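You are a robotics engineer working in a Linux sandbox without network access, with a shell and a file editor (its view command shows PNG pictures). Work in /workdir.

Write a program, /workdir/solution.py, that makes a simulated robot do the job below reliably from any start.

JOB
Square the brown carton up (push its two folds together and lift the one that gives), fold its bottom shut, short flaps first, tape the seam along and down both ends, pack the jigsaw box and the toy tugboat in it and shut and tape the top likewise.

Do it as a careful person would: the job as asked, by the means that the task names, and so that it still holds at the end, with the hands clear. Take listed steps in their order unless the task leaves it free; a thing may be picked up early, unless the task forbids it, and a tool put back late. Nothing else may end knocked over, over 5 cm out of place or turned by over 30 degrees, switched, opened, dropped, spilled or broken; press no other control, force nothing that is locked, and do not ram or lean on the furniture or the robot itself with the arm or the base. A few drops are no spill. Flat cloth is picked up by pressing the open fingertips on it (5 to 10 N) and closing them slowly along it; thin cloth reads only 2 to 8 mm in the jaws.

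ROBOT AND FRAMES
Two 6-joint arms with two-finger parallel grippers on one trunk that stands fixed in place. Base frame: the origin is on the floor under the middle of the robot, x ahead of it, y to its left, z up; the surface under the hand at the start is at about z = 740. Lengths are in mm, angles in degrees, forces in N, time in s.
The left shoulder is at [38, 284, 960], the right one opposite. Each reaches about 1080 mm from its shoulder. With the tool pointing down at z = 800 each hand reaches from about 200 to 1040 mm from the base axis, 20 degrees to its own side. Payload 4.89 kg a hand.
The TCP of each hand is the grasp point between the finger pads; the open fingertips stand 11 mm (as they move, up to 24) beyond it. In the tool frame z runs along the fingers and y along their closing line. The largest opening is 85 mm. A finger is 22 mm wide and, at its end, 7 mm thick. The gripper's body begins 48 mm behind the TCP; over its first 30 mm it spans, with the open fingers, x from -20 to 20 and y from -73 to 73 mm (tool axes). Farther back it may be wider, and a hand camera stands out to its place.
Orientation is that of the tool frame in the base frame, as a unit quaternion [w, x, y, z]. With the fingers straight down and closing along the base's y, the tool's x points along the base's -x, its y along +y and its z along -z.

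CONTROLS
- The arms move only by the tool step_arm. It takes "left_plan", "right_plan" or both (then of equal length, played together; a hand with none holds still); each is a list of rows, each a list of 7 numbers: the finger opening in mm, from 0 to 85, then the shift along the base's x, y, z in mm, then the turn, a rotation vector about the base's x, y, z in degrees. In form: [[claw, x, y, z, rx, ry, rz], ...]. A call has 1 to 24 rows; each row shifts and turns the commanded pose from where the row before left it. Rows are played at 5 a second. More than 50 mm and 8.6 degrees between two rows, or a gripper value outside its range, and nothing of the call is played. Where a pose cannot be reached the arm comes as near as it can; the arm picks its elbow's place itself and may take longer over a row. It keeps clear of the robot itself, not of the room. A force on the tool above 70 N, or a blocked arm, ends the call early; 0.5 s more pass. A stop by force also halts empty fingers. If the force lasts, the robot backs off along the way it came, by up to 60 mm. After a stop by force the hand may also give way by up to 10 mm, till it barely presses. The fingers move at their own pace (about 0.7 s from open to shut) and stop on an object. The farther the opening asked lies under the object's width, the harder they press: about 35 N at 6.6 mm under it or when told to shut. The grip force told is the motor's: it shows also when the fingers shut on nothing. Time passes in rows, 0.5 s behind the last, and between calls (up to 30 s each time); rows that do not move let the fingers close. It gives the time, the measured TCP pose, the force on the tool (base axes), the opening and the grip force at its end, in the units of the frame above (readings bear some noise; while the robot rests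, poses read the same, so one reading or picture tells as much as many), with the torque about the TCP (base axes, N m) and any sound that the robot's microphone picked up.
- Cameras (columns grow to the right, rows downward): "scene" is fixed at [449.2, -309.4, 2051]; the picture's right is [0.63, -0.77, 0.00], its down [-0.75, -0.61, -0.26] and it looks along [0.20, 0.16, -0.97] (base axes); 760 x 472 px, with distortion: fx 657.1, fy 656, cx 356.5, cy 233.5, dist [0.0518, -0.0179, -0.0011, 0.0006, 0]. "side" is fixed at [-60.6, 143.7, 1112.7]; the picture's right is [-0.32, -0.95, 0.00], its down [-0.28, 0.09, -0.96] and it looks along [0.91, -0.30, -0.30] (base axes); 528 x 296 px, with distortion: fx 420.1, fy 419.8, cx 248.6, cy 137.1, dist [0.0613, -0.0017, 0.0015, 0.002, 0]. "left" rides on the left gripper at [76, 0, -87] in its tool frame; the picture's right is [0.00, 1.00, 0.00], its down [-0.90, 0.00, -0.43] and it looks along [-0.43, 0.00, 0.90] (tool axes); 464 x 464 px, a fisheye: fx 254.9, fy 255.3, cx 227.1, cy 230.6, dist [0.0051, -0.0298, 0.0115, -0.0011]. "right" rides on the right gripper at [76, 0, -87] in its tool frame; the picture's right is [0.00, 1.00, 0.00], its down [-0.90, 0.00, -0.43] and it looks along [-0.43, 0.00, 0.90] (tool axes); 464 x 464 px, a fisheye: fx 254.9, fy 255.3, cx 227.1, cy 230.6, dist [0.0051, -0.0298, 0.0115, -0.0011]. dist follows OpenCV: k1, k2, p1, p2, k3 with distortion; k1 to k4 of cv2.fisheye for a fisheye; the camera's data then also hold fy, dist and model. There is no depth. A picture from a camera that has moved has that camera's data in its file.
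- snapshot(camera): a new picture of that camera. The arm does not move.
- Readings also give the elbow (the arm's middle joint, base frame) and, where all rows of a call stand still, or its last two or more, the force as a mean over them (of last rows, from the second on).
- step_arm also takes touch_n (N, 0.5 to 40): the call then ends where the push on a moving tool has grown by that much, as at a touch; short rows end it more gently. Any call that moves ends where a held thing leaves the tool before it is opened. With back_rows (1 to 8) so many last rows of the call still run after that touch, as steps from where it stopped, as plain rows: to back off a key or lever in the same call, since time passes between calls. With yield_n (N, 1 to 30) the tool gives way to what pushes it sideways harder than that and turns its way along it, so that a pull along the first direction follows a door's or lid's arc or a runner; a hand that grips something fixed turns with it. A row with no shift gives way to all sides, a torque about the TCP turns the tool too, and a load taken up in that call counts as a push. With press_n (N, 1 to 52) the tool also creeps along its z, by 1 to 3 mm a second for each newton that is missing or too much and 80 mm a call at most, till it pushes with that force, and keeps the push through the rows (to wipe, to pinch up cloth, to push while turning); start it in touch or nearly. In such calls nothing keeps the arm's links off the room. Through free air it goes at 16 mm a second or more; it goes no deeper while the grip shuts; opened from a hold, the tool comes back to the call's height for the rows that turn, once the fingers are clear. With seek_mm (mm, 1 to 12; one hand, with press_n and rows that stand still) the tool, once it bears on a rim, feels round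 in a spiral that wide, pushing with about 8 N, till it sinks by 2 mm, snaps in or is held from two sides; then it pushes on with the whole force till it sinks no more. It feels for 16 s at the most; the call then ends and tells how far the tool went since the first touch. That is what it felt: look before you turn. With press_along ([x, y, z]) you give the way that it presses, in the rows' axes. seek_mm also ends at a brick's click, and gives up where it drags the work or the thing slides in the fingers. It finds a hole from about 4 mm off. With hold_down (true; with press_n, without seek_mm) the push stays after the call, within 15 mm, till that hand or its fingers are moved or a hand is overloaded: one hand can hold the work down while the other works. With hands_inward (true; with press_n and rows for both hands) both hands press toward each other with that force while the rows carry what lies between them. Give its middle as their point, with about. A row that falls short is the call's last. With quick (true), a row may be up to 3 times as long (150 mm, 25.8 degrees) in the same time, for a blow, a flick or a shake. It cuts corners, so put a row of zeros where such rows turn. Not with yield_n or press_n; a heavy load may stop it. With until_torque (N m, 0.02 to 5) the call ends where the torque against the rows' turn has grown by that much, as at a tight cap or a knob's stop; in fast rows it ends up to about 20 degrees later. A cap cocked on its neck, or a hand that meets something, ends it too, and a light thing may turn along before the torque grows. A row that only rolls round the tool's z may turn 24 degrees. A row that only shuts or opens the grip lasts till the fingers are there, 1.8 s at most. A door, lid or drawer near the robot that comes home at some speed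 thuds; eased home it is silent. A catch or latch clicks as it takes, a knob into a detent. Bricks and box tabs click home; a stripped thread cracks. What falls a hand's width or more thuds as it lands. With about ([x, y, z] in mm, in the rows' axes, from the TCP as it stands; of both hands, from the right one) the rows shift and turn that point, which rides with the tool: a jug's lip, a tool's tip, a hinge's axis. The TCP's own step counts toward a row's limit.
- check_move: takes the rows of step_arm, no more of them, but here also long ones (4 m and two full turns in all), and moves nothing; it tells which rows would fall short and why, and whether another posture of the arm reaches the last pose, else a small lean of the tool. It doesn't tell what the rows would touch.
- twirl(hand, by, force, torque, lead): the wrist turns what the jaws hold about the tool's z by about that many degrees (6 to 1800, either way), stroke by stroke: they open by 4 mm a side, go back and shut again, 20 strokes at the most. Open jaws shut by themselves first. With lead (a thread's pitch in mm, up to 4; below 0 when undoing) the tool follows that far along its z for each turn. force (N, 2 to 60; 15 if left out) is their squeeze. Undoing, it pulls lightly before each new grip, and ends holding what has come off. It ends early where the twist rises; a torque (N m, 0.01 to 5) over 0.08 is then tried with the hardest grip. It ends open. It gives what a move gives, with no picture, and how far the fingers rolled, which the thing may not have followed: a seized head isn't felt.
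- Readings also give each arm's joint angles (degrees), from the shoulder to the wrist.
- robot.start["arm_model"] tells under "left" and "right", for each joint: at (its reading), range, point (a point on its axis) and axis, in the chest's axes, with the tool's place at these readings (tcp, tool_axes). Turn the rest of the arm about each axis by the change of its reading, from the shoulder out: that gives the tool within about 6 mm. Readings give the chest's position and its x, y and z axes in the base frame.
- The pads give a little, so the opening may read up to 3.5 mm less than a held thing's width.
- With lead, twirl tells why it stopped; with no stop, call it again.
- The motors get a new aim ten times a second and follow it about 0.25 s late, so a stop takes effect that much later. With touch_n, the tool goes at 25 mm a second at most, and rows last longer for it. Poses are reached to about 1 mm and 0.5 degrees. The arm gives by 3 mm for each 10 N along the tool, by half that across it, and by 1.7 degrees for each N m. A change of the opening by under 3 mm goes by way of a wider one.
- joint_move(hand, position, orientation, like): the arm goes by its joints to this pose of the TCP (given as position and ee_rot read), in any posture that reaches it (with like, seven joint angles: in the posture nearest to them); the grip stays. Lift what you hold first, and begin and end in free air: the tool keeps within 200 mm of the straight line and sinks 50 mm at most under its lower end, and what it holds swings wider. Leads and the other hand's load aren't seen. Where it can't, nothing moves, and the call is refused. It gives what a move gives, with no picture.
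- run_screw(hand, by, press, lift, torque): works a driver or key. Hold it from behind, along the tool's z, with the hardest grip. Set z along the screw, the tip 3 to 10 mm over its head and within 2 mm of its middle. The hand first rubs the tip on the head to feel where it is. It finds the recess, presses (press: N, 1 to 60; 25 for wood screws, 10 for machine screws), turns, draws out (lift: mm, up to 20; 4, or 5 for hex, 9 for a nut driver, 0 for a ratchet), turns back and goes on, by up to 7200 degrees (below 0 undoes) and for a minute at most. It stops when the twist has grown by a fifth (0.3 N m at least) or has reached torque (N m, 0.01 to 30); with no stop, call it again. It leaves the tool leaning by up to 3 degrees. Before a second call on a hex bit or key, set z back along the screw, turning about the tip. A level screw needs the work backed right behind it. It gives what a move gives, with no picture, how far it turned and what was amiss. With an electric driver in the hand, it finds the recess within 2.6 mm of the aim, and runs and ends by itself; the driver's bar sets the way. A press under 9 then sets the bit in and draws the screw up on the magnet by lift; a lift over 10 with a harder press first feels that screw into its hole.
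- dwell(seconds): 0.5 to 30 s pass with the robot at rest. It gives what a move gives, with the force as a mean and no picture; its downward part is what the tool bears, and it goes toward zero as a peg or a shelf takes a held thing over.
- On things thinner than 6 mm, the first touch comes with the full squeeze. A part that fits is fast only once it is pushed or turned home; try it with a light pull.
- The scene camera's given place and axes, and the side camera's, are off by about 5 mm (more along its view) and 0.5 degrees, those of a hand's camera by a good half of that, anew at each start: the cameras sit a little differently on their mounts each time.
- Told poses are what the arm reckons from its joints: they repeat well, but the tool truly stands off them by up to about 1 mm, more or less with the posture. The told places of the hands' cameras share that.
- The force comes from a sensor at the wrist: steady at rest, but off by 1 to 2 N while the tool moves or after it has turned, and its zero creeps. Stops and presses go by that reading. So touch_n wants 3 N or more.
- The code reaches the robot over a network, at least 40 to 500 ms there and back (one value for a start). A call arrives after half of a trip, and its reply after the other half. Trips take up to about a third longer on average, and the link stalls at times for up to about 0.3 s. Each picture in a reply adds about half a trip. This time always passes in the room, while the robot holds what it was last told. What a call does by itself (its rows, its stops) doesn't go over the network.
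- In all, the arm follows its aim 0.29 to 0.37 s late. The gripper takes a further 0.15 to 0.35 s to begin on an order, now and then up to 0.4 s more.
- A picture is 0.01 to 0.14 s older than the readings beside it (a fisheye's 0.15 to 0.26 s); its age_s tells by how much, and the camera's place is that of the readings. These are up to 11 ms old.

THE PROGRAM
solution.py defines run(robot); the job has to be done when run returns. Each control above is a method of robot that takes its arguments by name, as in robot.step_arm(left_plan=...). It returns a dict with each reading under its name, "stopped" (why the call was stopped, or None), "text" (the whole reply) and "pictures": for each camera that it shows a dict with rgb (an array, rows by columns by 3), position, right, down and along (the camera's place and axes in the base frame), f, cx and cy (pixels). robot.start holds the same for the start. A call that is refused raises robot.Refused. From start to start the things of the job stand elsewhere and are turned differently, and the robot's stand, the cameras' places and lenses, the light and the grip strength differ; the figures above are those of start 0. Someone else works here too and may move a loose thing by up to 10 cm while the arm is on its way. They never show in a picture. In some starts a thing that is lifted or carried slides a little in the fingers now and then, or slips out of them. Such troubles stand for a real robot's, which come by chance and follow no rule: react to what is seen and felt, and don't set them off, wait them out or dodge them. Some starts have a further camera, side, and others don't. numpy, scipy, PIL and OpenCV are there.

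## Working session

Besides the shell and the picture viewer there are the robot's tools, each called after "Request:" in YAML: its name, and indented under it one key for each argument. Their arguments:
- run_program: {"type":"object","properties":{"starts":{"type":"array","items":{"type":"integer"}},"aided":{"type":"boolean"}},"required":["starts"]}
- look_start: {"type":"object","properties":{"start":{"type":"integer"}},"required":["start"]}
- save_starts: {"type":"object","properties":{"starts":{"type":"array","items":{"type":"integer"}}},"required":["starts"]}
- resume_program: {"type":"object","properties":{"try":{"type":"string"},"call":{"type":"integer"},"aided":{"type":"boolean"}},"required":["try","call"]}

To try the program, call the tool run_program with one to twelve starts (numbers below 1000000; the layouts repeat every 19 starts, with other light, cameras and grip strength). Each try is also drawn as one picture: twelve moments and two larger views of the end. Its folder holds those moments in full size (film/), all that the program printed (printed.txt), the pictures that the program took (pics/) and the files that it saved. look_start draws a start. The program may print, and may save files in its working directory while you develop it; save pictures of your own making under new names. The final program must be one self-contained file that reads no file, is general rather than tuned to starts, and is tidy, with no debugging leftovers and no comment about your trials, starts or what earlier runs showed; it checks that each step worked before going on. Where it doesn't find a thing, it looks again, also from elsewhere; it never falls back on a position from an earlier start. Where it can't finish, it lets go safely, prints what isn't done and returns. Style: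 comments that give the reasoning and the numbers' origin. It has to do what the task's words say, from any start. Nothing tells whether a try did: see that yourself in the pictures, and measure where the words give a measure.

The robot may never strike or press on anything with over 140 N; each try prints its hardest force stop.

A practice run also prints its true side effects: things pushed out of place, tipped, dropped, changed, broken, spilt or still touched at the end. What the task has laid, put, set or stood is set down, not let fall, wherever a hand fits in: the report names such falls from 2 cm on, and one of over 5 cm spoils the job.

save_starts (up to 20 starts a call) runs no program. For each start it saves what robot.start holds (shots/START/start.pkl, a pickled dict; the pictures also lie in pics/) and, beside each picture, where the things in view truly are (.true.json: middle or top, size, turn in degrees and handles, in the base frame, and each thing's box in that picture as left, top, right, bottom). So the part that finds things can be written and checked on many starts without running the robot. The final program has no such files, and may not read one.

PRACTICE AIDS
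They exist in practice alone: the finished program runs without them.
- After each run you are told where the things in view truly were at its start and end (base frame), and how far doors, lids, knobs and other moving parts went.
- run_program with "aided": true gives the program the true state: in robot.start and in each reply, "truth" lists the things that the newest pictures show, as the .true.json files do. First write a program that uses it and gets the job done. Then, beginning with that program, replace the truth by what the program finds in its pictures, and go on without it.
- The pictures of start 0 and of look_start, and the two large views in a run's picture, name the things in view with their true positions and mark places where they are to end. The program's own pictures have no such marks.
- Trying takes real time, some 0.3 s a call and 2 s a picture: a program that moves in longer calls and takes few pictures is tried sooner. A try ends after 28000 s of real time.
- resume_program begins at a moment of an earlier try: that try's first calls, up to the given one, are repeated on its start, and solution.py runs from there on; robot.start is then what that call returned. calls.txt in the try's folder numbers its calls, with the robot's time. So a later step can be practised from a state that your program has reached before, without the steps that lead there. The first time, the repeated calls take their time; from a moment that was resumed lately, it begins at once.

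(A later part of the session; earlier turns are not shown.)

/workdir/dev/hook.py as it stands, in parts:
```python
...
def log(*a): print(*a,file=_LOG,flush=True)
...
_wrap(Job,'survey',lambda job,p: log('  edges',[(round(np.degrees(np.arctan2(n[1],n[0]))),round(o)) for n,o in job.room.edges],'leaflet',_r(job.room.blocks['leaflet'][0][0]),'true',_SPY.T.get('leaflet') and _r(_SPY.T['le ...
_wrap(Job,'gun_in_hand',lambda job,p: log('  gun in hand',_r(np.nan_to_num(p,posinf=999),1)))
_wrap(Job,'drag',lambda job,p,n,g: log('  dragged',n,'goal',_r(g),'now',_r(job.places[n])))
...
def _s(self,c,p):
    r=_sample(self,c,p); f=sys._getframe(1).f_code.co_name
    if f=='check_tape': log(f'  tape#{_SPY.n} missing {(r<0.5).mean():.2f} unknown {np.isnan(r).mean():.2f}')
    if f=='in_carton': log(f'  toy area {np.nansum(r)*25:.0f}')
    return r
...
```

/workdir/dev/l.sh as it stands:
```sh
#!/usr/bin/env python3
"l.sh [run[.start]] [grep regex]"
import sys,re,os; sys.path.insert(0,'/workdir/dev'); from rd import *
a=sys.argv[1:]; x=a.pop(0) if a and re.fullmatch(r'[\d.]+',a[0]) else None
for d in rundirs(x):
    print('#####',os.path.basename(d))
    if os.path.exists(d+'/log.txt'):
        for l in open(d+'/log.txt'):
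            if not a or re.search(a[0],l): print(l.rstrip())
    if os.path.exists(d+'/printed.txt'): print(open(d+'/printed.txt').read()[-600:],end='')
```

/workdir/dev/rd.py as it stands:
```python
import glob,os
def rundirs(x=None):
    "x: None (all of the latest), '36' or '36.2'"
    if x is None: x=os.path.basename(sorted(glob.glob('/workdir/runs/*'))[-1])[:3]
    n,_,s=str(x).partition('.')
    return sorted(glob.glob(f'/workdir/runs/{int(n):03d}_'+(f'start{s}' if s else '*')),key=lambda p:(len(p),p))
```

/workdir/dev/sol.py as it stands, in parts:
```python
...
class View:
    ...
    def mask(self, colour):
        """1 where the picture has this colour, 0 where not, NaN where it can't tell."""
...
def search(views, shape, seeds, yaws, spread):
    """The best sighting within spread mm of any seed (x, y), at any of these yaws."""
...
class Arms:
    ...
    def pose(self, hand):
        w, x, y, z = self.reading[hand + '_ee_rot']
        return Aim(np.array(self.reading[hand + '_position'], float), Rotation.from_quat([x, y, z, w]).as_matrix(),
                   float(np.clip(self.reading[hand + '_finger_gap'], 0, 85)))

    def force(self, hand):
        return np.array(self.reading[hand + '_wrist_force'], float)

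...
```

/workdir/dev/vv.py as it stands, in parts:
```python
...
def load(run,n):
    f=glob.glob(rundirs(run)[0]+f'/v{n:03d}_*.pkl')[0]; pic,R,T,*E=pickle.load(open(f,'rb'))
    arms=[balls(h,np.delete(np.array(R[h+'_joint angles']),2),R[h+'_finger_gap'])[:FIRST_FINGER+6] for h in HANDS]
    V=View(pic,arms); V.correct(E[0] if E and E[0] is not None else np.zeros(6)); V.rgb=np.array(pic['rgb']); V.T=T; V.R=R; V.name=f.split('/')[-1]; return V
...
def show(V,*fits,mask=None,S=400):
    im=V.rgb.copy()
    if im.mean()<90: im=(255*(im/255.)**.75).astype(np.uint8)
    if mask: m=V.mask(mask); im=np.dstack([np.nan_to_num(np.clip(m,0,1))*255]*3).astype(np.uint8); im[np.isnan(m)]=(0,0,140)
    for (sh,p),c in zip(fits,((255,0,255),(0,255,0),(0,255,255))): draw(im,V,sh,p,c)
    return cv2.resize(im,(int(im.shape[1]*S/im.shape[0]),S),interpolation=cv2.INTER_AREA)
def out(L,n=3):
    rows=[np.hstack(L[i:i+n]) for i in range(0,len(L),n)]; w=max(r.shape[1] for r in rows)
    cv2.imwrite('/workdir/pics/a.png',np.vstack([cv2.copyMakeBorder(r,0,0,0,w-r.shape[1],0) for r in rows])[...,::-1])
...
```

Request:
run_program:
  starts: [19,20,23,6,26,27,29,35]
  aided: true

```text
start 19: the program ran to its end; ended at 1191 s after 377 calls; force stops 0; side effects: none; picture: runs/043_start19/film.png
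truly, at the start (base frame, mm): brown carton middle [703.0, -120.0, 742.0], turned -32.0 degrees; jigsaw box middle [550.0, 86.0, 760.0], turned 41.0 degrees; brown carton inside top [677.0, -162.0, 818.0], turned -32.0 degrees; toy tugboat middle [493.0, -54.0, 763.0], turned -119.0 degrees; brown carton left bottom flap middle [626.0, -177.0, 748.0], turned to 0.0 degrees (shut 90.0, open 0.0); brown carton front bottom flap middle [653.0, -199.0, 742.0], turned to 0.0 degrees (shut 90.0, open 0.0); brown carton left top flap middle [721.0, -25.0, 748.0], turned to 0.0 degrees (shut 90.0, open 0.0); brown carton front top flap middle [753.0, -40.0, 742.0], turned to 0.0 degrees (shut 90.0, open 0.0); brown carton left wall middle [674.0, -101.0, 748.0], turned to 2.0 degrees (shut 90.0, open 0.0); brown carton back bottom flap middle [780.0, -279.0, 751.0], turned to 0.0 degrees (shut 90.0, open 0.0); brown carton right bottom flap middle [812.0, -294.0, 744.0], turned to -0.0 degrees (shut 90.0, open 0.0); brown carton back wall middle [830.0, -199.0, 751.0], turned to 178.0 degrees (shut 90.0, open 0.0); leaflet middle [1036.0, 53.0, 873.0], turned -48.0 degrees; brown carton right wall middle [860.0, -218.0, 744.0], turned to 2.0 degrees (shut 90.0, open 0.0); brown carton back top flap middle [880.0, -120.0, 751.0], turned to 0.0 degrees (shut 90.0, open 0.0)
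truly, at the end (base frame, mm): brown carton middle [655.0, -181.0, 797.0], turned 159.0 degrees; jigsaw box middle [705.0, -118.0, 766.0], turned 70.0 degrees; brown carton inside top [683.0, -109.0, 748.0], turned 159.0 degrees; toy tugboat middle [642.0, -91.0, 770.0], turned -110.0 degrees
truly, parts that move: brown carton left bottom flap turns from 90 (shut) to 0 (open) degrees: 0 at the start, 0 to 154 on the way, 89.7 at the end; brown carton front bottom flap turns from 90 (shut) to 0 (open) degrees: 0 at the start, 0 to 90.5 on the way, 90 at the end; brown carton left top flap turns from 90 (shut) to 0 (open) degrees: 0 at the start, 0 to 155.3 on the way, 94.4 at the end; brown carton front top flap turns from 90 (shut) to 0 (open) degrees: 0 at the start, -48 to 90.5 on the way, 90.5 at the end; brown carton left wall turns from 90 (shut) to 0 (open) degrees: 2 at the start, 2 to 129 on the way, 89.1 at the end; brown carton back bottom flap turns from 90 (shut) to 0 (open) degrees: 0 at the start, 0 to 90.5 on the way, 90 at the end; brown carton right bottom flap turns from 90 (shut) to 0 (open) degrees: -0 at the start, -0.1 to 154.9 on the way, 89.7 at the end; brown carton back wall turns from 90 (shut) to 0 (open) degrees: 178 at the start, 51 to 178 on the way, 90.9 at the end
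The carton is packed and taped.

start 20: the program ran to its end; ended at 1187 s after 361 calls; force stops 0; side effects: none; picture: runs/043_start20/film.png
truly, at the start (base frame, mm): brown carton middle [718.0, -127.0, 742.0], turned -63.0 degrees; jigsaw box middle [679.0, 155.0, 760.0], turned -152.0 degrees; brown carton inside top [673.0, -150.0, 818.0], turned -63.0 degrees; toy tugboat middle [575.0, 50.0, 763.0], turned -8.0 degrees; brown carton back bottom flap middle [702.0, -304.0, 751.0], turned to 0.0 degrees (shut 90.0, open 0.0); brown carton front bottom flap middle [634.0, -170.0, 742.0], turned to 0.0 degrees (shut 90.0, open 0.0); brown carton right bottom flap middle [722.0, -333.0, 744.0], turned to -0.0 degrees (shut 90.0, open 0.0); brown carton left bottom flap middle [622.0, -137.0, 748.0], turned to 0.0 degrees (shut 90.0, open 0.0); brown carton back wall middle [786.0, -261.0, 751.0], turned to 178.0 degrees (shut 90.0, open 0.0); brown carton right wall middle [802.0, -292.0, 744.0], turned to 2.0 degrees (shut 90.0, open 0.0); brown carton left wall middle [702.0, -96.0, 748.0], turned to 2.0 degrees (shut 90.0, open 0.0); brown carton back top flap middle [869.0, -218.0, 751.0], turned to 0.0 degrees (shut 90.0, open 0.0); brown carton right top flap middle [882.0, -251.0, 744.0], turned to -0.0 degrees (shut 90.0, open 0.0); brown carton front top flap middle [801.0, -85.0, 742.0], turned to 0.0 degrees (shut 90.0, open 0.0); brown carton left top flap middle [782.0, -55.0, 748.0], turned to 0.0 degrees (shut 90.0, open 0.0)
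truly, at the end (base frame, mm): brown carton middle [738.0, 20.0, 797.0], turned -158.0 degrees; jigsaw box middle [745.0, -147.0, 760.0], turned 87.0 degrees; brown carton inside top [710.0, 91.0, 748.0], turned -158.0 degrees; toy tugboat middle [669.0, 75.0, 770.0], turned -66.0 degrees
truly, parts that move: brown carton back bottom flap turns from 90 (shut) to 0 (open) degrees: 0 at the start, 0 to 90.5 on the way, 90 at the end; brown carton front bottom flap turns from 90 (shut) to 0 (open) degrees: 0 at the start, 0 to 90.5 on the way, 90.1 at the end; brown carton right bottom flap turns from 90 (shut) to 0 (open) degrees: -0 at the start, -0 to 154.7 on the way, 89.8 at the end; brown carton left bottom flap turns from 90 (shut) to 0 (open) degrees: 0 at the start, -0.1 to 154.7 on the way, 89.9 at the end; brown carton back wall turns from 90 (shut) to 0 (open) degrees: 178 at the start, 51.8 to 178 on the way, 90.8 at the end; brown carton right wall turns from 90 (shut) to 0 (open) degrees: 2 at the start, 2 to 128.2 on the way, 89.2 at the end; brown carton left wall turns from 90 (shut) to 0 (open) degrees: 2 at the start, 2 to 128.2 on the way, 89.2 at the end; brown carton back top flap turns from 90 (shut) to 0 (open) degrees: 0 at the start, -48.6 to 90.5 on the way, 53.4 at the end
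Trouble while trying to pack the jigsaw box: the jigsaw box doesn't go into the carton.
Trouble while trying to pack the jigsaw box: the right hand lost what it held.
The jigsaw box has slipped from the fingers.
Trouble while trying to tape the top: there is no room to tape the seam.
Trouble while trying to tape the top: there is no room to tape the seam.
Trouble while trying to tape the top: there is no room to tape the seam.
Not done: tape the top; put the tape gun back; take the hands away.

start 23: the program ran to its end; ended at 1212 s after 356 calls; force stops 0; side effects: none; picture: runs/043_start23/film.png
truly, at the start (base frame, mm): brown carton middle [750.0, -20.0, 742.0], turned -62.0 degrees; jigsaw box middle [640.0, 234.0, 760.0], turned 133.0 degrees; brown carton inside top [706.0, -43.0, 818.0], turned -62.0 degrees; toy tugboat middle [487.0, 124.0, 763.0], turned 143.0 degrees; brown carton back bottom flap middle [737.0, -196.0, 751.0], turned to 0.0 degrees (shut 90.0, open 0.0); brown carton right bottom flap middle [757.0, -225.0, 744.0], turned to -0.0 degrees (shut 90.0, open 0.0); brown carton front bottom flap middle [667.0, -64.0, 742.0], turned to 0.0 degrees (shut 90.0, open 0.0); brown carton back wall middle [820.0, -152.0, 751.0], turned to 178.0 degrees (shut 90.0, open 0.0); brown carton left bottom flap middle [654.0, -31.0, 748.0], turned to 0.0 degrees (shut 90.0, open 0.0); brown carton right wall middle [837.0, -183.0, 744.0], turned to 2.0 degrees (shut 90.0, open 0.0); brown carton left wall middle [734.0, 11.0, 748.0], turned to 2.0 degrees (shut 90.0, open 0.0); brown carton left top flap middle [813.0, 53.0, 748.0], turned to 0.0 degrees (shut 90.0, open 0.0); brown carton back top flap middle [903.0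, -108.0, 751.0], turned to 0.0 degrees (shut 90.0, open 0.0); brown carton right top flap middle [916.0, -141.0, 744.0], turned to -0.0 degrees (shut 90.0, open 0.0); brown carton front top flap middle [833.0, 24.0, 742.0], turned to 0.0 degrees (shut 90.0, open 0.0)
truly, at the end (base frame, mm): brown carton middle [656.0, -122.0, 797.0], turned 159.0 degrees; jigsaw box middle [704.0, -59.0, 766.0], turned 71.0 degrees; brown carton inside top [684.0, -50.0, 748.0], turned 159.0 degrees; toy tugboat middle [641.0, -34.0, 770.0], turned 70.0 degrees
truly, parts that move: brown carton back bottom flap turns from 90 (shut) to 0 (open) degrees: 0 at the start, 0 to 90.5 on the way, 90 at the end; brown carton right bottom flap turns from 90 (shut) to 0 (open) degrees: -0 at the start, -0 to 154.6 on the way, 89.7 at the end; brown carton front bottom flap turns from 90 (shut) to 0 (open) degrees: 0 at the start, 0 to 90.5 on the way, 90 at the end; brown carton back wall turns from 90 (shut) to 0 (open) degrees: 178 at the start, 51.7 to 178 on the way, 91.4 at the end; brown carton left bottom flap turns from 90 (shut) to 0 (open) degrees: 0 at the start, 0 to 155.4 on the way, 89.7 at the end; brown carton right wall turns from 90 (shut) to 0 (open) degrees: 2 at the start, 2 to 128.3 on the way, 88.6 at the end; brown carton left wall turns from 90 (shut) to 0 (open) degrees: 2 at the start, 2 to 128.3 on the way, 88.6 at the end; brown carton left top flap turns from 90 (shut) to 0 (open) degrees: 0 at the start, 0 to 155.5 on the way, 94.5 at the end
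The carton is packed and taped.

start 6: the program ran to its end; ended at 1261 s after 390 calls; force stops 0; side effects: toy boat was dropped, not set down; toy tugboat was let fall 6 cm into its place; picture: runs/043_start6/film.png
truly, at the start (base frame, mm): brown carton middle [616.0, -41.0, 742.0], turned -61.0 degrees; jigsaw box middle [607.0, 234.0, 760.0], turned -92.0 degrees; brown carton inside top [573.0, -65.0, 818.0], turned -61.0 degrees; toy tugboat middle [473.0, 194.0, 763.0], turned -154.0 degrees; brown carton back bottom flap middle [607.0, -218.0, 751.0], turned to 0.0 degrees (shut 90.0, open 0.0); brown carton right bottom flap middle [628.0, -247.0, 744.0], turned to -0.0 degrees (shut 90.0, open 0.0); brown carton back wall middle [689.0, -172.0, 751.0], turned to 178.0 degrees (shut 90.0, open 0.0); brown carton right wall middle [706.0, -203.0, 744.0], turned to 2.0 degrees (shut 90.0, open 0.0); brown carton front bottom flap middle [534.0, -87.0, 742.0], turned to 0.0 degrees (shut 90.0, open 0.0); brown carton back top flap middle [771.0, -126.0, 751.0], turned to 0.0 degrees (shut 90.0, open 0.0); brown carton right top flap middle [785.0, -159.0, 744.0], turned to -0.0 degrees (shut 90.0, open 0.0); brown carton left bottom flap middle [520.0, -54.0, 748.0], turned to 0.0 degrees (shut 90.0, open 0.0); brown carton left wall middle [599.0, -11.0, 748.0], turned to 2.0 degrees (shut 90.0, open 0.0); brown carton front top flap middle [698.0, 4.0, 742.0], turned to 0.0 degrees (shut 90.0, open 0.0); leaflet middle [936.0, 153.0, 873.0], turned -48.0 degrees; brown carton left top flap middle [677.0, 33.0, 748.0], turned to 0.0 degrees (shut 90.0, open 0.0)
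truly, at the end (base frame, mm): brown carton middle [585.0, -113.0, 797.0], turned 170.0 degrees; jigsaw box middle [614.0, -46.0, 766.0], turned 81.0 degrees; brown carton inside top [597.0, -37.0, 748.0], turned 170.0 degrees; toy tugboat middle [427.0, 220.0, 762.0], turned -139.0 degrees
truly, parts that move: brown carton back bottom flap turns from 90 (shut) to 0 (open) degrees: 0 at the start, 0 to 90.5 on the way, 90.3 at the end; brown carton right bottom flap turns from 90 (shut) to 0 (open) degrees: -0 at the start, -0 to 155.1 on the way, 91.4 at the end; brown carton back wall turns from 90 (shut) to 0 (open) degrees: 178 at the start, 51.2 to 178 on the way, 91.3 at the end; brown carton right wall turns from 90 (shut) to 0 (open) degrees: 2 at the start, 2 to 128.8 on the way, 88.7 at the end; brown carton front bottom flap turns from 90 (shut) to 0 (open) degrees: 0 at the start, 0 to 90.5 on the way, 90.4 at the end; brown carton back top flap turns from 90 (shut) to 0 (open) degrees: 0 at the start, -48 to 0.9 on the way, -21.5 at the end; brown carton right top flap turns from 90 (shut) to 0 (open) degrees: -0 at the start, -0 to -0 on the way, 0 at the end; brown carton left bottom flap turns from 90 (shut) to 0 (open) degrees: 0 at the start, 0 to 154.9 on the way, 90.1 at the end
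Trouble while trying to pack the jigsaw box: the jigsaw box isn't where it was.
Trouble while trying to pack the toy tugboat: the left hand lost what it held.
The toy tugboat has slipped from the fingers.
Trouble while trying to pack the toy tugboat: can't get a good look at the toy tugboat.
Trouble while trying to pack the toy tugboat: can't get a good look at the toy tugboat.
Not done: pack the toy tugboat; fold the short top flaps; fold the long top flaps; tape the top; put the tape gun back; take the hands away.

start 26: the program ran to its end; ended at 1390 s after 418 calls; force stops 0; side effects: none; picture: runs/043_start26/film.png
truly, at the start (base frame, mm): brown carton middle [638.0, -37.0, 742.0], turned -57.0 degrees; jigsaw box middle [509.0, 171.0, 760.0], turned 177.0 degrees; brown carton inside top [596.0, -64.0, 818.0], turned -57.0 degrees; toy tugboat middle [419.0, 18.0, 763.0], turned -71.0 degrees; brown carton back bottom flap middle [640.0, -214.0, 751.0], turned to 0.0 degrees (shut 90.0, open 0.0); brown carton right bottom flap middle [662.0, -241.0, 744.0], turned to -0.0 degrees (shut 90.0, open 0.0); brown carton back wall middle [719.0, -163.0, 751.0], turned to 178.0 degrees (shut 90.0, open 0.0); brown carton front bottom flap middle [559.0, -88.0, 742.0], turned to 0.0 degrees (shut 90.0, open 0.0); brown carton right wall middle [738.0, -193.0, 744.0], turned to 2.0 degrees (shut 90.0, open 0.0); brown carton left bottom flap middle [543.0, -56.0, 748.0], turned to 0.0 degrees (shut 90.0, open 0.0); brown carton left top flap middle [695.0, 41.0, 748.0], turned to 0.0 degrees (shut 90.0, open 0.0); brown carton left wall middle [619.0, -7.0, 748.0], turned to 2.0 degrees (shut 90.0, open 0.0); brown carton back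 top flap middle [798.0, -112.0, 751.0], turned to 0.0 degrees (shut 90.0, open 0.0); brown carton right top flap middle [814.0, -144.0, 744.0], turned to -0.0 degrees (shut 90.0, open 0.0); brown carton front top flap middle [717.0, 14.0, 742.0], turned to 0.0 degrees (shut 90.0, open 0.0)
truly, at the end (base frame, mm): brown carton middle [613.0, -141.0, 797.0], turned 159.0 degrees; jigsaw box middle [662.0, -78.0, 766.0], turned 71.0 degrees; brown carton inside top [640.0, -69.0, 748.0], turned 159.0 degrees; toy tugboat middle [597.0, -56.0, 770.0], turned 70.0 degrees
truly, parts that move: brown carton back bottom flap turns from 90 (shut) to 0 (open) degrees: 0 at the start, 0 to 90.6 on the way, 90 at the end; brown carton right bottom flap turns from 90 (shut) to 0 (open) degrees: -0 at the start, -0.1 to 154.4 on the way, 89.7 at the end; brown carton back wall turns from 90 (shut) to 0 (open) degrees: 178 at the start, 51.5 to 178 on the way, 91.1 at the end; brown carton front bottom flap turns from 90 (shut) to 0 (open) degrees: 0 at the start, 0 to 90.5 on the way, 90 at the end; brown carton right wall turns from 90 (shut) to 0 (open) degrees: 2 at the start, 2 to 128.5 on the way, 88.9 at the end; brown carton left bottom flap turns from 90 (shut) to 0 (open) degrees: 0 at the start, -0.1 to 153.8 on the way, 89.7 at the end; brown carton left top flap turns from 90 (shut) to 0 (open) degrees: 0 at the start, 0 to 156.4 on the way, 95.1 at the end; brown carton left wall turns from 90 (shut) to 0 (open) degrees: 2 at the start, 2 to 128.5 on the way, 88.9 at the end
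Trouble while trying to tape the bottom: the roller doesn't meet the carton's near end.
The carton is packed and taped.

start 27: the program ran to its end; ended at 686 s after 195 calls; force stops 0; side effects: none; picture: runs/043_start27/film.png
truly, at the start (base frame, mm): jigsaw box middle [991.0, 71.0, 760.0], turned -72.0 degrees; brown carton inside top [782.0, -169.0, 818.0], turned -98.0 degrees; toy tugboat middle [817.0, 134.0, 763.0], turned 53.0 degrees; brown carton back bottom flap middle [718.0, -312.0, 751.0], turned to 0.0 degrees (shut 90.0, open 0.0); brown carton right bottom flap middle [717.0, -347.0, 744.0], turned to -0.0 degrees (shut 90.0, open 0.0); brown carton front bottom flap middle [738.0, -163.0, 742.0], turned to 0.0 degrees (shut 90.0, open 0.0); brown carton back wall middle [811.0, -325.0, 751.0], turned to 178.0 degrees (shut 90.0, open 0.0); brown carton right wall middle [806.0, -360.0, 744.0], turned to 2.0 degrees (shut 90.0, open 0.0); brown carton left bottom flap middle [747.0, -129.0, 748.0], turned to 0.0 degrees (shut 90.0, open 0.0)
truly, at the end (base frame, mm): brown carton middle [708.0, -286.0, 871.0], turned -13.0 degrees; jigsaw box middle [991.0, 71.0, 760.0], turned -72.0 degrees; brown carton inside top [726.0, -211.0, 921.0], turned -13.0 degrees; toy tugboat middle [817.0, 134.0, 763.0], turned 53.0 degrees
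truly, parts that move: brown carton back bottom flap turns from 90 (shut) to 0 (open) degrees: 0 at the start, 0 to 0 on the way, 0 at the end; brown carton right bottom flap turns from 90 (shut) to 0 (open) degrees: -0 at the start, -0 to 80.2 on the way, 43.1 at the end; brown carton front bottom flap turns from 90 (shut) to 0 (open) degrees: 0 at the start, 0 to 0 on the way, 0 at the end; brown carton back wall turns from 90 (shut) to 0 (open) degrees: 178 at the start, 51.3 to 178 on the way, 91.6 at the end; brown carton right wall turns from 90 (shut) to 0 (open) degrees: 2 at the start, 2 to 128.7 on the way, 88.4 at the end; brown carton left bottom flap turns from 90 (shut) to 0 (open) degrees: 0 at the start, 0 to 79.6 on the way, 43.7 at the end; brown carton left wall turns from 90 (shut) to 0 (open) degrees: 2 at the start, 2 to 128.7 on the way, 88.4 at the end; brown carton left top flap turns from 90 (shut) to 0 (open) degrees: 0 at the start, 0 to 0 on the way, 0 at the end
Trouble while trying to fold the short bottom flaps: an arm was stopped: the arm was blocked (forearm on the other arm).
Trouble while trying to fold the short bottom flaps: an arm was stopped: it would not go all the way.
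Trouble while trying to fold the short bottom flaps: an arm was stopped: it would not go all the way.
Not done: fold the short bottom flaps; fold the long bottom flaps; tape the bottom; tip the carton on its side; tip it upright; spread its top flaps; pack the jigsaw box; pack the toy tugboat; fold the short top flaps; fold the long top flaps; tape the top; put the tape gun back; take the hands away.

start 29: the program ran to its end; ended at 1278 s after 391 calls; force stops 0; side effects: none; picture: runs/043_start29/film.png
truly, at the start (base frame, mm): brown carton middle [776.0, -97.0, 742.0], turned -80.0 degrees; jigsaw box middle [780.0, 145.0, 760.0], turned 20.0 degrees; brown carton inside top [727.0, -106.0, 818.0], turned -80.0 degrees; toy tugboat middle [649.0, 126.0, 763.0], turned -88.0 degrees; brown carton back bottom flap middle [711.0, -261.0, 751.0], turned to 0.0 degrees (shut 90.0, open 0.0); brown carton front bottom flap middle [684.0, -114.0, 742.0], turned to 0.0 degrees (shut 90.0, open 0.0); brown carton left bottom flap middle [681.0, -78.0, 748.0], turned to 0.0 degrees (shut 90.0, open 0.0); brown carton right bottom flap middle [721.0, -295.0, 744.0], turned to -0.0 degrees (shut 90.0, open 0.0); brown carton back wall middle [803.0, -244.0, 751.0], turned to 178.0 degrees (shut 90.0, open 0.0); brown carton left wall middle [770.0, -62.0, 748.0], turned to 2.0 degrees (shut 90.0, open 0.0); brown carton right wall middle [809.0, -279.0, 744.0], turned to 2.0 degrees (shut 90.0, open 0.0)
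truly, at the end (base frame, mm): brown carton middle [633.0, -178.0, 797.0], turned 161.0 degrees; jigsaw box middle [679.0, -113.0, 766.0], turned 72.0 degrees; brown carton inside top [658.0, -105.0, 748.0], turned 161.0 degrees; toy tugboat middle [615.0, -94.0, 770.0], turned 72.0 degrees
truly, parts that move: brown carton back bottom flap turns from 90 (shut) to 0 (open) degrees: 0 at the start, 0 to 90.5 on the way, 90 at the end; brown carton front bottom flap turns from 90 (shut) to 0 (open) degrees: 0 at the start, 0 to 90.5 on the way, 90 at the end; brown carton left bottom flap turns from 90 (shut) to 0 (open) degrees: 0 at the start, -0.2 to 154.3 on the way, 89.7 at the end; brown carton right bottom flap turns from 90 (shut) to 0 (open) degrees: -0 at the start, -0 to 154.8 on the way, 89.7 at the end; brown carton back wall turns from 90 (shut) to 0 (open) degrees: 178 at the start, 51.5 to 178 on the way, 91 at the end; brown carton left wall turns from 90 (shut) to 0 (open) degrees: 2 at the start, 2 to 128.5 on the way, 89 at the end; brown carton right wall turns from 90 (shut) to 0 (open) degrees: 2 at the start, 2 to 128.5 on the way, 89 at the end; brown carton left top flap turns from 90 (shut) to 0 (open) degrees: 0 at the start, 0 to 155.9 on the way, 94.7 at the end
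The carton is packed and taped.

start 35: the program ran to its end; ended at 676 s after 197 calls; force stops 0; side effects: none; picture: runs/043_start35/film.png
truly, at the start (base frame, mm): jigsaw box middle [417.0, 43.0, 760.0], turned -28.0 degrees; brown carton inside top [671.0, -5.0, 818.0], turned -6.0 degrees; toy tugboat middle [356.0, -67.0, 763.0], turned -118.0 degrees; leaflet middle [766.0, 416.0, 873.0], turned -3.0 degrees; brown carton left top flap middle [651.0, 138.0, 748.0], turned to 0.0 degrees (shut 90.0, open 0.0); brown carton front top flap middle [686.0, 138.0, 742.0], turned to 0.0 degrees (shut 90.0, open 0.0); brown carton left bottom flap middle [631.0, -41.0, 748.0], turned to 0.0 degrees (shut 90.0, open 0.0); brown carton front bottom flap middle [666.0, -49.0, 742.0], turned to 0.0 degrees (shut 90.0, open 0.0); brown carton back top flap middle [835.0, 122.0, 751.0], turned to 0.0 degrees (shut 90.0, open 0.0); brown carton left wall middle [641.0, 48.0, 748.0], turned to 2.0 degrees (shut 90.0, open 0.0); brown carton right top flap middle [870.0, 114.0, 744.0], turned to -0.0 degrees (shut 90.0, open 0.0); brown carton back bottom flap middle [815.0, -65.0, 751.0], turned to 0.0 degrees (shut 90.0, open 0.0); brown carton back wall middle [825.0, 28.0, 751.0], turned to 178.0 degrees (shut 90.0, open 0.0); brown carton right bottom flap middle [850.0, -65.0, 744.0], turned to -0.0 degrees (shut 90.0, open 0.0); brown carton right wall middle [860.0, 25.0, 744.0], turned to 2.0 degrees (shut 90.0, open 0.0)
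truly, at the end (base frame, mm): brown carton middle [628.0, -93.0, 871.0], turned -8.0 degrees; jigsaw box middle [417.0, 43.0, 760.0], turned -28.0 degrees; brown carton inside top [639.0, -17.0, 921.0], turned -8.0 degrees; toy tugboat middle [356.0, -67.0, 763.0], turned -118.0 degrees
truly, parts that move: brown carton left top flap turns from 90 (shut) to 0 (open) degrees: 0 at the start, 0 to 0.4 on the way, 0.3 at the end; brown carton front top flap turns from 90 (shut) to 0 (open) degrees: 0 at the start, 0 to 0.7 on the way, 0.7 at the end; brown carton left bottom flap turns from 90 (shut) to 0 (open) degrees: 0 at the start, -0.4 to 155.7 on the way, 94.7 at the end; brown carton front bottom flap turns from 90 (shut) to 0 (open) degrees: 0 at the start, 0 to 90.6 on the way, 53.4 at the end; brown carton back top flap turns from 90 (shut) to 0 (open) degrees: 0 at the start, 0 to 0.8 on the way, 0.3 at the end; brown carton left wall turns from 90 (shut) to 0 (open) degrees: 2 at the start, 2 to 128.4 on the way, 89.7 at the end; brown carton right top flap turns from 90 (shut) to 0 (open) degrees: -0 at the start, -0.1 to -0 on the way, -0 at the end; brown carton back bottom flap turns from 90 (shut) to 0 (open) degrees: 0 at the start, 0 to 90.5 on the way, 53.4 at the end
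Trouble while trying to tape the bottom: there is no way to drag the gun.
Trouble while trying to tape the bottom: there is no way to drag the gun.
Trouble while trying to tape the bottom: there is no way to drag the gun.
Not done: tape the bottom; tip the carton on its side; tip it upright; spread its top flaps; pack the jigsaw box; pack the toy tugboat; fold the short top flaps; fold the long top flaps; tape the top; put the tape gun back; take the hands away.
```

```bash
cd /workdir; cp -r src dev/src_043; dev/l.sh 43 '#####|confirm|gun in|tape#|toy area|SOFT|dragged' | grep -v '^Trouble\|^Not done\|^The ' | sed 's/  confirm#[0-9]* / c/; s/  gun in hand / g/; s/  tape#[0-9]* missing / t/; s/ unknown /u/; s/  toy area / a/' | tr '\n' ' ' | sed 's/#####/\n/g' | cut -c1-900
```

```text
 043_start6  c0.89/0.15  c0.82/0.55  g[-0.4,1.3,0.0]  t1.00u0.00   SOFT check_tape there is no tape along the seam  c0.33/0.71   SOFT confirm jigsaw box 78   FAIL#227 Failed("the jigsaw box isn't where it was") confirm:1456 < _c:2224 < reach_for:1551 < pick_up:1559 < pack:1953 C[585,-113,797] y170 t90 Kb=90 Kt=-22 Fb=90 Ft=-22 Lb=92 W=89 Rb=91  a0  c1.00/0.72  a7862  c1.00/0.94  a0  a0 
 043_start19  c1.00/0.23   dragged carton goal [752,-149,-52] now [754,-149,-52]  c0.83/0.19  c0.79/0.52  g[-6.1,2.0,0.0]  t1.00u0.00   SOFT check_tape there is no tape along the seam  c1.00/0.67  a7723  c1.00/0.95  a3491  c0.80/0.52  g[-2.6,2.7,0.0]  t1.00u0.00   SOFT check_tape there is no tape along the seam 
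 043_start20  c0.90/0.15  c0.82/0.52  g[-4.6,0.8,0.0]  t1.00u0.00   SOFT check_tape there is no tape along the seam  c1.00/0.70  a0  c0.60/0.55  a5984  c1.00/0.96  a3679 
 043_start23  c0.89/0.15  c0.81/0.51  g[-0.4,2.4,0.0]  t1.00u0.00   SOFT check_tape there is no tape along the seam  c1.00/0.73  a7798  c1.00/0.87  a3620  c0.81/0.52  g[-5.6,1.5,0.0]  t1.00u0.00   SOFT check_tape there is no tape along the seam 
 043_start26  c0.94/0.16  c0.80/0.54  g[1.1,2.6,0.0]  c0.85/0.50  g[-1.3,1.3,0.0]  t1.00u0.00   SOFT check_tape there is no tape along the seam  c1.00/0.72  a7918  c0.99/0.91  a3594  c0.85/0.51  g[1.2,2.5,0.0]  t0.92u0.00   SOFT check_tape there is no tape along the seam 
 043_start27  c0.98/0.32   dragged carton goal [786,-206,-98] now [787,-207,-98]  c0.97/0.22 d the short bottom flaps: an arm was stopped: the arm was blocked (forearm on the other arm). 
 043_start29  c0.84/0.16  c0.95/0.97   dragged gun goal [1100,-314,43] now [1098,-315,42]  c0.85/0.52  g[2.5,3.0,0.0]  t1.00u0.00   SOFT check_tape there is no tape along the seam  c1.00/0.72  a7985  c1.00/0.94  a3740  c0.89/0.50  g[-0.8,3.2,0.0]  t0.92u0.00   SOFT check_tape there is no tape along the seam  c0.97/0.89   dragged gun goal [1169,-304,42] now [1168,-304,43] 
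 043_start35  c1.00/0.26   dragged carton goal [730,18,-46] now [734,18,-41]  c0.53/0.23   dragged carton goal [734,18,-51] now [735,17,-51]  c0.73/0.22  c0.55/1.00   dragged gun goal [1008,43,51] now [1025,69,134]  c0.86/0.71   dragged gun goal [968,41,74] now [1033,64,133]  c0.37/1.00   SOFT confirm gun 15   dragged gun goal [962,52,73] now [965,54,135] 
```

```bash
cd /workdir; dev/l.sh 43.20 | sed -n '/== 9/,$p' | cut -c1-210 | head -50
```

```text
== 9 spread its top flaps call 209 t=658 real=856 C[673,-256,797] y160 t90 Kb=90 Fb=90 Lb=92 W=89 Rb=92
  check#217 carton True m0.98 s1.00 [699,-182,-20] err[-0.4,1.6,-0.4] C[673,-256,797] y160 t90 Kb=90 Fb=90 Lb=92 W=89 Rb=92
  check#222 carton True m0.98 s1.00 [698,-182,-21] err[-0.9,1.8,-0.6] C[673,-256,797] y160 t90 Kb=90 Fb=90 Lb=92 W=89 Rb=92
== 10 pack the jigsaw box call 226 t=718 real=911 C[672,-255,797] y159 t90 Kb=90 Kt=-22 Fb=90 Ft=-22 Lb=92 W=89 Rb=92
  check#233 jigsaw box True m1.00 s1.00 [678,157,27] err[-0.9,1.7,-0.7]
  confirm#236 1.00/0.70
  check#241 carton True m0.89 s0.80 [698,-182,-21] err[-0.4,1.2,0.3] C[672,-255,797] y159 t90 Kb=90 Kt=-22 Fb=90 Ft=-22 Lb=92 W=89 Rb=92
  FAIL#243 Failed("the jigsaw box doesn't go into the carton") pack:1964 C[674,-254,797] y160 t90 Kb=90 Kt=-22 Fb=90 Ft=-22 Lb=91 W=89 Rb=91
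  let go C[716,74,797] y-135 t90 Kb=90 Kt=-22 Fb=90 Ft=-22 Lb=90 W=89 Rb=90
== 10 pack the jigsaw box call 256 t=816 real=1019 C[716,74,797] y-135 t90 Kb=90 Kt=-22 Fb=90 Ft=-22 Lb=90 W=89 Rb=90
  toy area 0
  check#268 jigsaw box True m0.75 s0.80 [664,177,30] err[-2.1,-0.4,0.1]
  confirm#271 0.60/0.55
   !275 heard: thud | stopped in row 21 (right hand): the held thing left the tool
  FAIL#275 Failed('the right hand lost what it held') move:1211 < travel:1290 < approach:1438 < pack:1955 C[737,19,797] y-158 t90 Kb=90 Kt=-22 Fb=90 Ft=-22 Lb=90 W=89 Rb=90
  let go C[737,19,797] y-158 t90 Kb=90 Kt=-22 Fb=90 Ft=-22 Lb=90 W=89 Rb=90
== 10 pack the jigsaw box call 281 t=900 real=1097 C[737,19,797] y-158 t90 Kb=90 Kt=-22 Fb=90 Ft=-22 Lb=90 W=89 Rb=90
  toy area 5984
== 11 pack the toy tugboat call 285 t=914 real=1110 C[737,19,797] y-158 t90 Kb=90 Kt=-22 Fb=90 Ft=-22 Lb=90 W=89 Rb=90
  check#292 toy tugboat True m0.99 s1.00 [546,-21,355] err[-1.6,2.2,-0.4]
  confirm#295 1.00/0.96
  check#301 carton False m0.07 s0.90 [698,-182,-21] err[-9.4,-271.8,-42.7] C[737,19,797] y-158 t90 Kb=90 Kt=-22 Fb=90 Ft=-22 Lb=90 W=89 Rb=90
  find#302 carton [709,88,22]
  check#305 carton True m0.88 s0.74 [708,91,22] err[0.2,1.4,0.4] C[737,19,797] y-158 t90 Kb=90 Kt=-22 Fb=90 Ft=-22 Lb=90 W=89 Rb=90
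  toy area 3679
== 12 fold the short top flaps call 312 t=992 real=1199 C[734,17,797] y-158 t90 Kb=90 Kt=-22 Fb=90 Ft=-22 Lb=90 W=89 Rb=90
  check#317 carton True m0.95 s0.45 [707,91,22] err[2.3,3.3,0.3] C[734,17,797] y-158 t90 Kb=90 Kt=-22 Fb=90 Ft=-22 Lb=90 W=89 Rb=90
== 13 fold the long top flaps call 322 t=1051 real=1265 C[737,18,797] y-159 t90 Kb=90 Kt=-22 Fb=90 Ft=-22 Lb=90 Lt=95 W=89 Rb=90 Rt=94
  check#326 carton True m0.91 s0.68 [707,91,22] err[-1.2,1.6,1.0] C[737,18,797] y-159 t90 Kb=90 Kt=-22 Fb=90 Ft=-22 Lb=90 Lt=95 W=89 Rb=90 Rt=94
== 14 tape the top call 331 t=1096 real=1313 C[738,20,797] y-158 t90 Kb=90 Kt=53 Fb=90 Ft=53 Lb=90 Lt=95 W=89 Rb=90 Rt=94
  check#337 carton True m0.96 s1.00 [707,91,22] err[-1.4,0.2,-0.1] C[738,20,797] y-158 t90 Kb=90 Kt=53 Fb=90 Ft=53 Lb=90 Lt=95 W=89 Rb=90 Rt=94
  FAIL#337 Failed('there is no room to tape the seam') chosen:1462 < tape:1834 C[738,20,797] y-158 t90 Kb=90 Kt=53 Fb=90 Ft=53 Lb=90 Lt=95 W=89 Rb=90 Rt=94
  let go C[738,20,797] y-158 t90 Kb=90 Kt=53 Fb=90 Ft=53 Lb=90 Lt=95 W=89 Rb=90 Rt=94
== 14 tape the top call 342 t=1133 real=1343 C[738,20,797] y-158 t90 Kb=90 Kt=53 Fb=90 Ft=53 Lb=90 Lt=95 W=89 Rb=90 Rt=94
  check#346 carton True m0.96 s1.00 [707,92,22] err[-1.4,0.6,-0.1] C[738,20,797] y-158 t90 Kb=90 Kt=53 Fb=90 Ft=53 Lb=90 Lt=95 W=89 Rb=90 Rt=94
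  FAIL#346 Failed('there is no room to tape the seam') chosen:1462 < tape:1834 C[738,20,797] y-158 t90 Kb=90 Kt=53 Fb=90 Ft=53 Lb=90 Lt=95 W=89 Rb=90 Rt=94
  let go C[738,20,797] y-158 t90 Kb=90 Kt=53 Fb=90 Ft=53 Lb=90 Lt=95 W=89 Rb=90 Rt=94
== 14 tape the top call 351 t=1160 real=1366 C[738,20,797] y-158 t90 Kb=90 Kt=53 Fb=90 Ft=53 Lb=90 Lt=95 W=89 Rb=90 Rt=94
  check#355 carton True m0.96 s1.00 [707,91,22] err[-1.8,0.4,-0.1] C[738,20,797] y-158 t90 Kb=90 Kt=53 Fb=90 Ft=53 Lb=90 Lt=95 W=89 Rb=90 Rt=94
  FAIL#355 Failed('there is no room to tape the seam') chosen:1462 < tape:1834 C[738,20,797] y-158 t90 Kb=90 Kt=53 Fb=90 Ft=53 Lb=90 Lt=95 W=89 Rb=90 Rt=94
  let go C[738,20,797] y-158 t90 Kb=90 Kt=53 Fb=90 Ft=53 Lb=90 Lt=95 W=89 Rb=90 Rt=94
== 99 end call 361 t=1186 real=1387 C[738,20,797] y-158 t90 Kb=90 Kt=53 Fb=90 Ft=53 Lb=90 Lt=95 W=89 Rb=90 Rt=94
Trouble while trying to pack the jigsaw box: the jigsaw box doesn't go into the carton.
Trouble while trying to pack the jigsaw box: the right hand lost what it held.
The jigsaw box has slipped from the fingers.
Trouble while trying to tape the top: there is no room to tape the seam.
Trouble while trying to tape the top: there is no room to tape the seam.
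Trouble while trying to tape the top: there is no room to tape the seam.
Not done: tape the top; put the tape gun back; take the hands away.
```

```bash
cd /workdir/dev; ./l.sh 43.19 'tape#'; ./l.sh 43.26 'tape#|FAIL|roller|let go' | cut -c1-700; cat > t4.py <<'E'
from vv import *
import re
L=[]
for s in (19,26):
  t=open(rundirs(f'43.{s}')[0]+'/log.txt').read()
  for n in re.findall(r'tape#(\d+)',t):
    V=load(f'43.{s}',int(n)); L+=[show(V,S=380)]
    m=V.mask('tape'); print(s,n,V.name,(m>0.5).sum())
    
L+=[show(load('43.20',241),S=380),show(load('43.20',268),S=380)]
out(L,3)
E
timeout 100 python3 t4.py
```

```text
##### 043_start19
  tape#197 missing 1.00 unknown 0.00
  tape#372 missing 1.00 unknown 0.00
The carton is packed and taped.
##### 043_start26
  roller 126,-53:5.9,-0.7e0,4 126,-53:3.6,-0.2e4,4 126,-53:5.6,0.1e5,4 126,-20:4.9,-0.9e5,4 102,14:0.6,-0.2e5,4 102,12:0.2,9.0e5,4 60,12:1.1,7.6e5,4 18,12:1.3,6.9e5,4 -23,12:1.4,8.1e5,4 -64,12:0.9,6.5e5,4 -106,12:1.2,7.7e5,4 -126,-3:-0.5,14.3e5,4 -126,-9:-1.9,17.9e5,4 -126,-9:-1.1,16.7e7,4 -126,-9:-1.6,17.4e10,4 -126,-9:-1.9,17.2e12,4
  FAIL#160 Failed("the roller doesn't meet the carton's near end") down_near_end:2122 < tape:1850 C[613,-140,871] y-20 t90 Kb=91 Fb=90 Lb=94 W=89 Rb=95
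  let go C[612,-140,871] y-20 t90 Kb=91 Fb=90 Lb=94 W=89 Rb=95
  tape#239 missing 1.00 unknown 0.00
  roller 126,-53:4.0,-0.5e0,4 126,-53:5.4,-0.2e2,4 126,-20:5.3,-0.4e2,4 102,14:-0.2,-0.7e2,4 102,12:-0.8,6.6e2,4 60,12:1.0,8.3e2,3 18,12:1.2,8.2e2,3 -23,12:0.7,7.2e2,3 -64,12:0.6,7.1e2,3 -106,12:0.6,7.9e2,3 -126,-3:0.4,0.9e2,3 -126,-9:-3.9,-0.5e2,3 -126,-28:-2.6,-0.1e2,3 -126,-28:-4.0,0.0e4,3 -126,-56:-5.0,1.8e5,3 -171,-56:0.8,-0.2e5,3
  tape#413 missing 0.92 unknown 0.00
  roller 126,-53:3.9,-0.1e0,4 126,-53:5.2,0.3e2,4 126,-20:6.0,-1.1e2,4 102,14:0.5,-0.2e2,4 102,12:0.7,7.2e2,4 60,12:1.9,7.9e2,4 18,12:1.3,7.4e2,4 -23,12:1.0,8.2e2,4 -64,12:1.0,7.5e2,4 -106,12:1.3,8.6e2,4 -126,-3:-2.2,2.0e2,4 -126,-9:-4.4,1.8e2,4 -126,-28:-4.9,1.2e2,4 -126,-56:-4.3,0.8e2,4 -171,-56:1.0,0.9e2,4
Trouble while trying to tape the bottom: the roller doesn't meet the carton's near end.
The carton is packed and taped.
19 197 v197_right.pkl 536
19 372 v372_right.pkl 3496
26 239 v239_right.pkl 2779
26 413 v413_right.pkl 3753
```

View /workdir/pics/a.png

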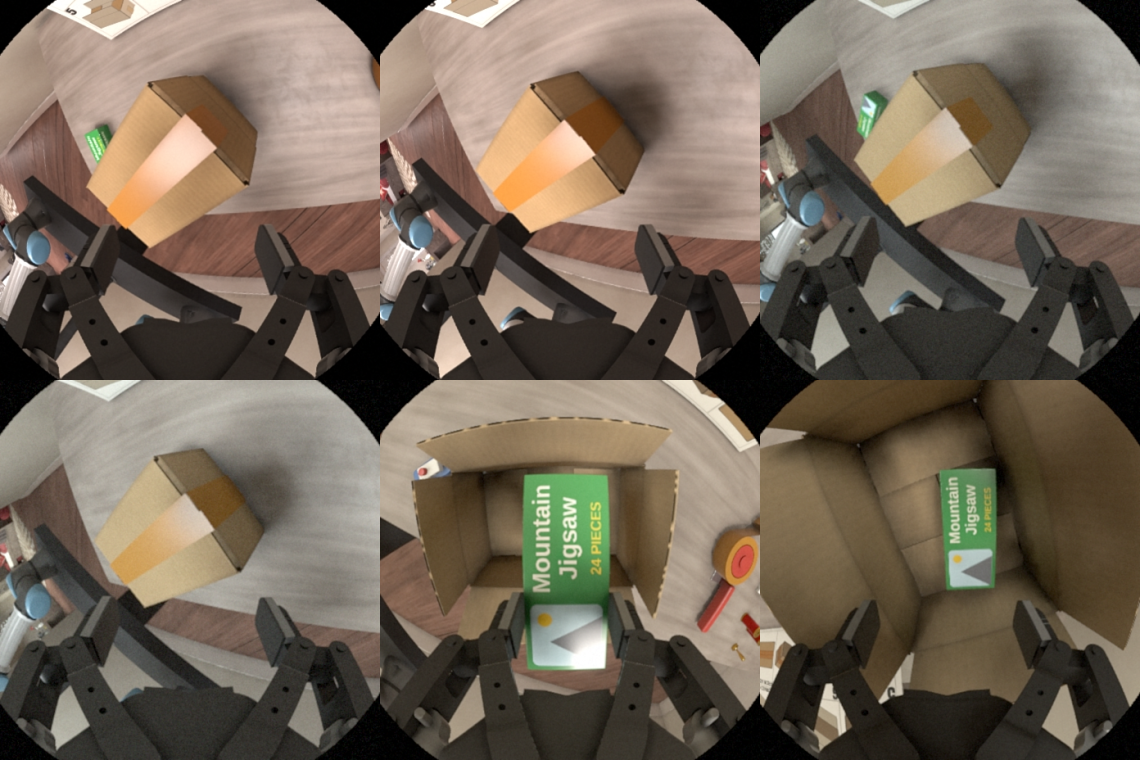

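```bash
cd /workdir/dev; sed -n 236,257p ../runs/043_start20/calls.txt | tr '\n' ';'; ls ../runs/043_start20/film; cat > t4.py <<'E'
from vv import *
for s,n in ((20,241),(19,None),(23,None),(26,None),(29,None),(6,None)):
    import re
    t=open(rundirs(f'43.{s}')[0]+'/log.txt').read()
    t=t[t.index('== 10'):]
    n=int(re.search(r'check#(\d+) carton True',t)[1]); V=load(f'43.{s}',n); h=V.name[5:-4]; R=V.R
    print(s,V.name,np.round(R[h+'_position']),np.round(R[h+'_joint angles']),R[h+'_wrist_force'],R[h+'_finger_gap'])
E
python3 t4.py
```

```text
236 751.2 s snapshot;237 753.4 s step_arm;238 755.0 s step_arm;239 760.5 s step_arm;240 766.0 s step_arm;241 766.1 s snapshot;242 767.7 s step_arm;243 775.1 s step_arm;244 776.1 s dwell;245 777.0 s step_arm;246 779.9 s step_arm;247 785.4 s step_arm;248 790.0 s step_arm;249 793.6 s step_arm;250 794.7 s step_arm;251 796.2 s step_arm;252 797.9 s step_arm;253 803.4 s step_arm;254 808.9 s step_arm;255 814.3 s step_arm;256 815.6 s step_arm;257 821.1 s step_arm;00_0s.png
01_31s.png
02_68s.png
03_131s.png
04_189s.png
05_280s.png
06_412s.png
07_568s.png
08_746s.png
09_930s.png
10_1094s.png
11_1187s.png
20 v241_right.pkl [ 714. -206.  992.] [  7.  27.   0.  78. 106.  90. 118.] [1.3, -2.5, 1.4] 53.6
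19 v256_left.pkl [ 700. -133.  992.] [ 32.  54.   0.  33.  87.  90. -79.] [-0.1, -0.3, -1.1] 53.9
23 v237_left.pkl [698. -74. 992.] [ 28.  46.   0.  48.  94.  90. -82.] [1.0, 0.4, -2.3] 54.0
26 v300_left.pkl [658. -93. 992.] [ 31.  42.   0.  54.  96.  90. -79.] [0.5, 0.8, 0.7] 53.8
29 v261_left.pkl [ 674. -127.  992.] [ 32.  49.   0.  42.  91.  90. -77.] [-0.4, -0.1, -0.6] 53.6
6 v250_left.pkl [616. -60. 993.] [ 30.  34.   0.  68. 102.  90. -69.] [5.3, -15.6, -5.3] 54.0
```

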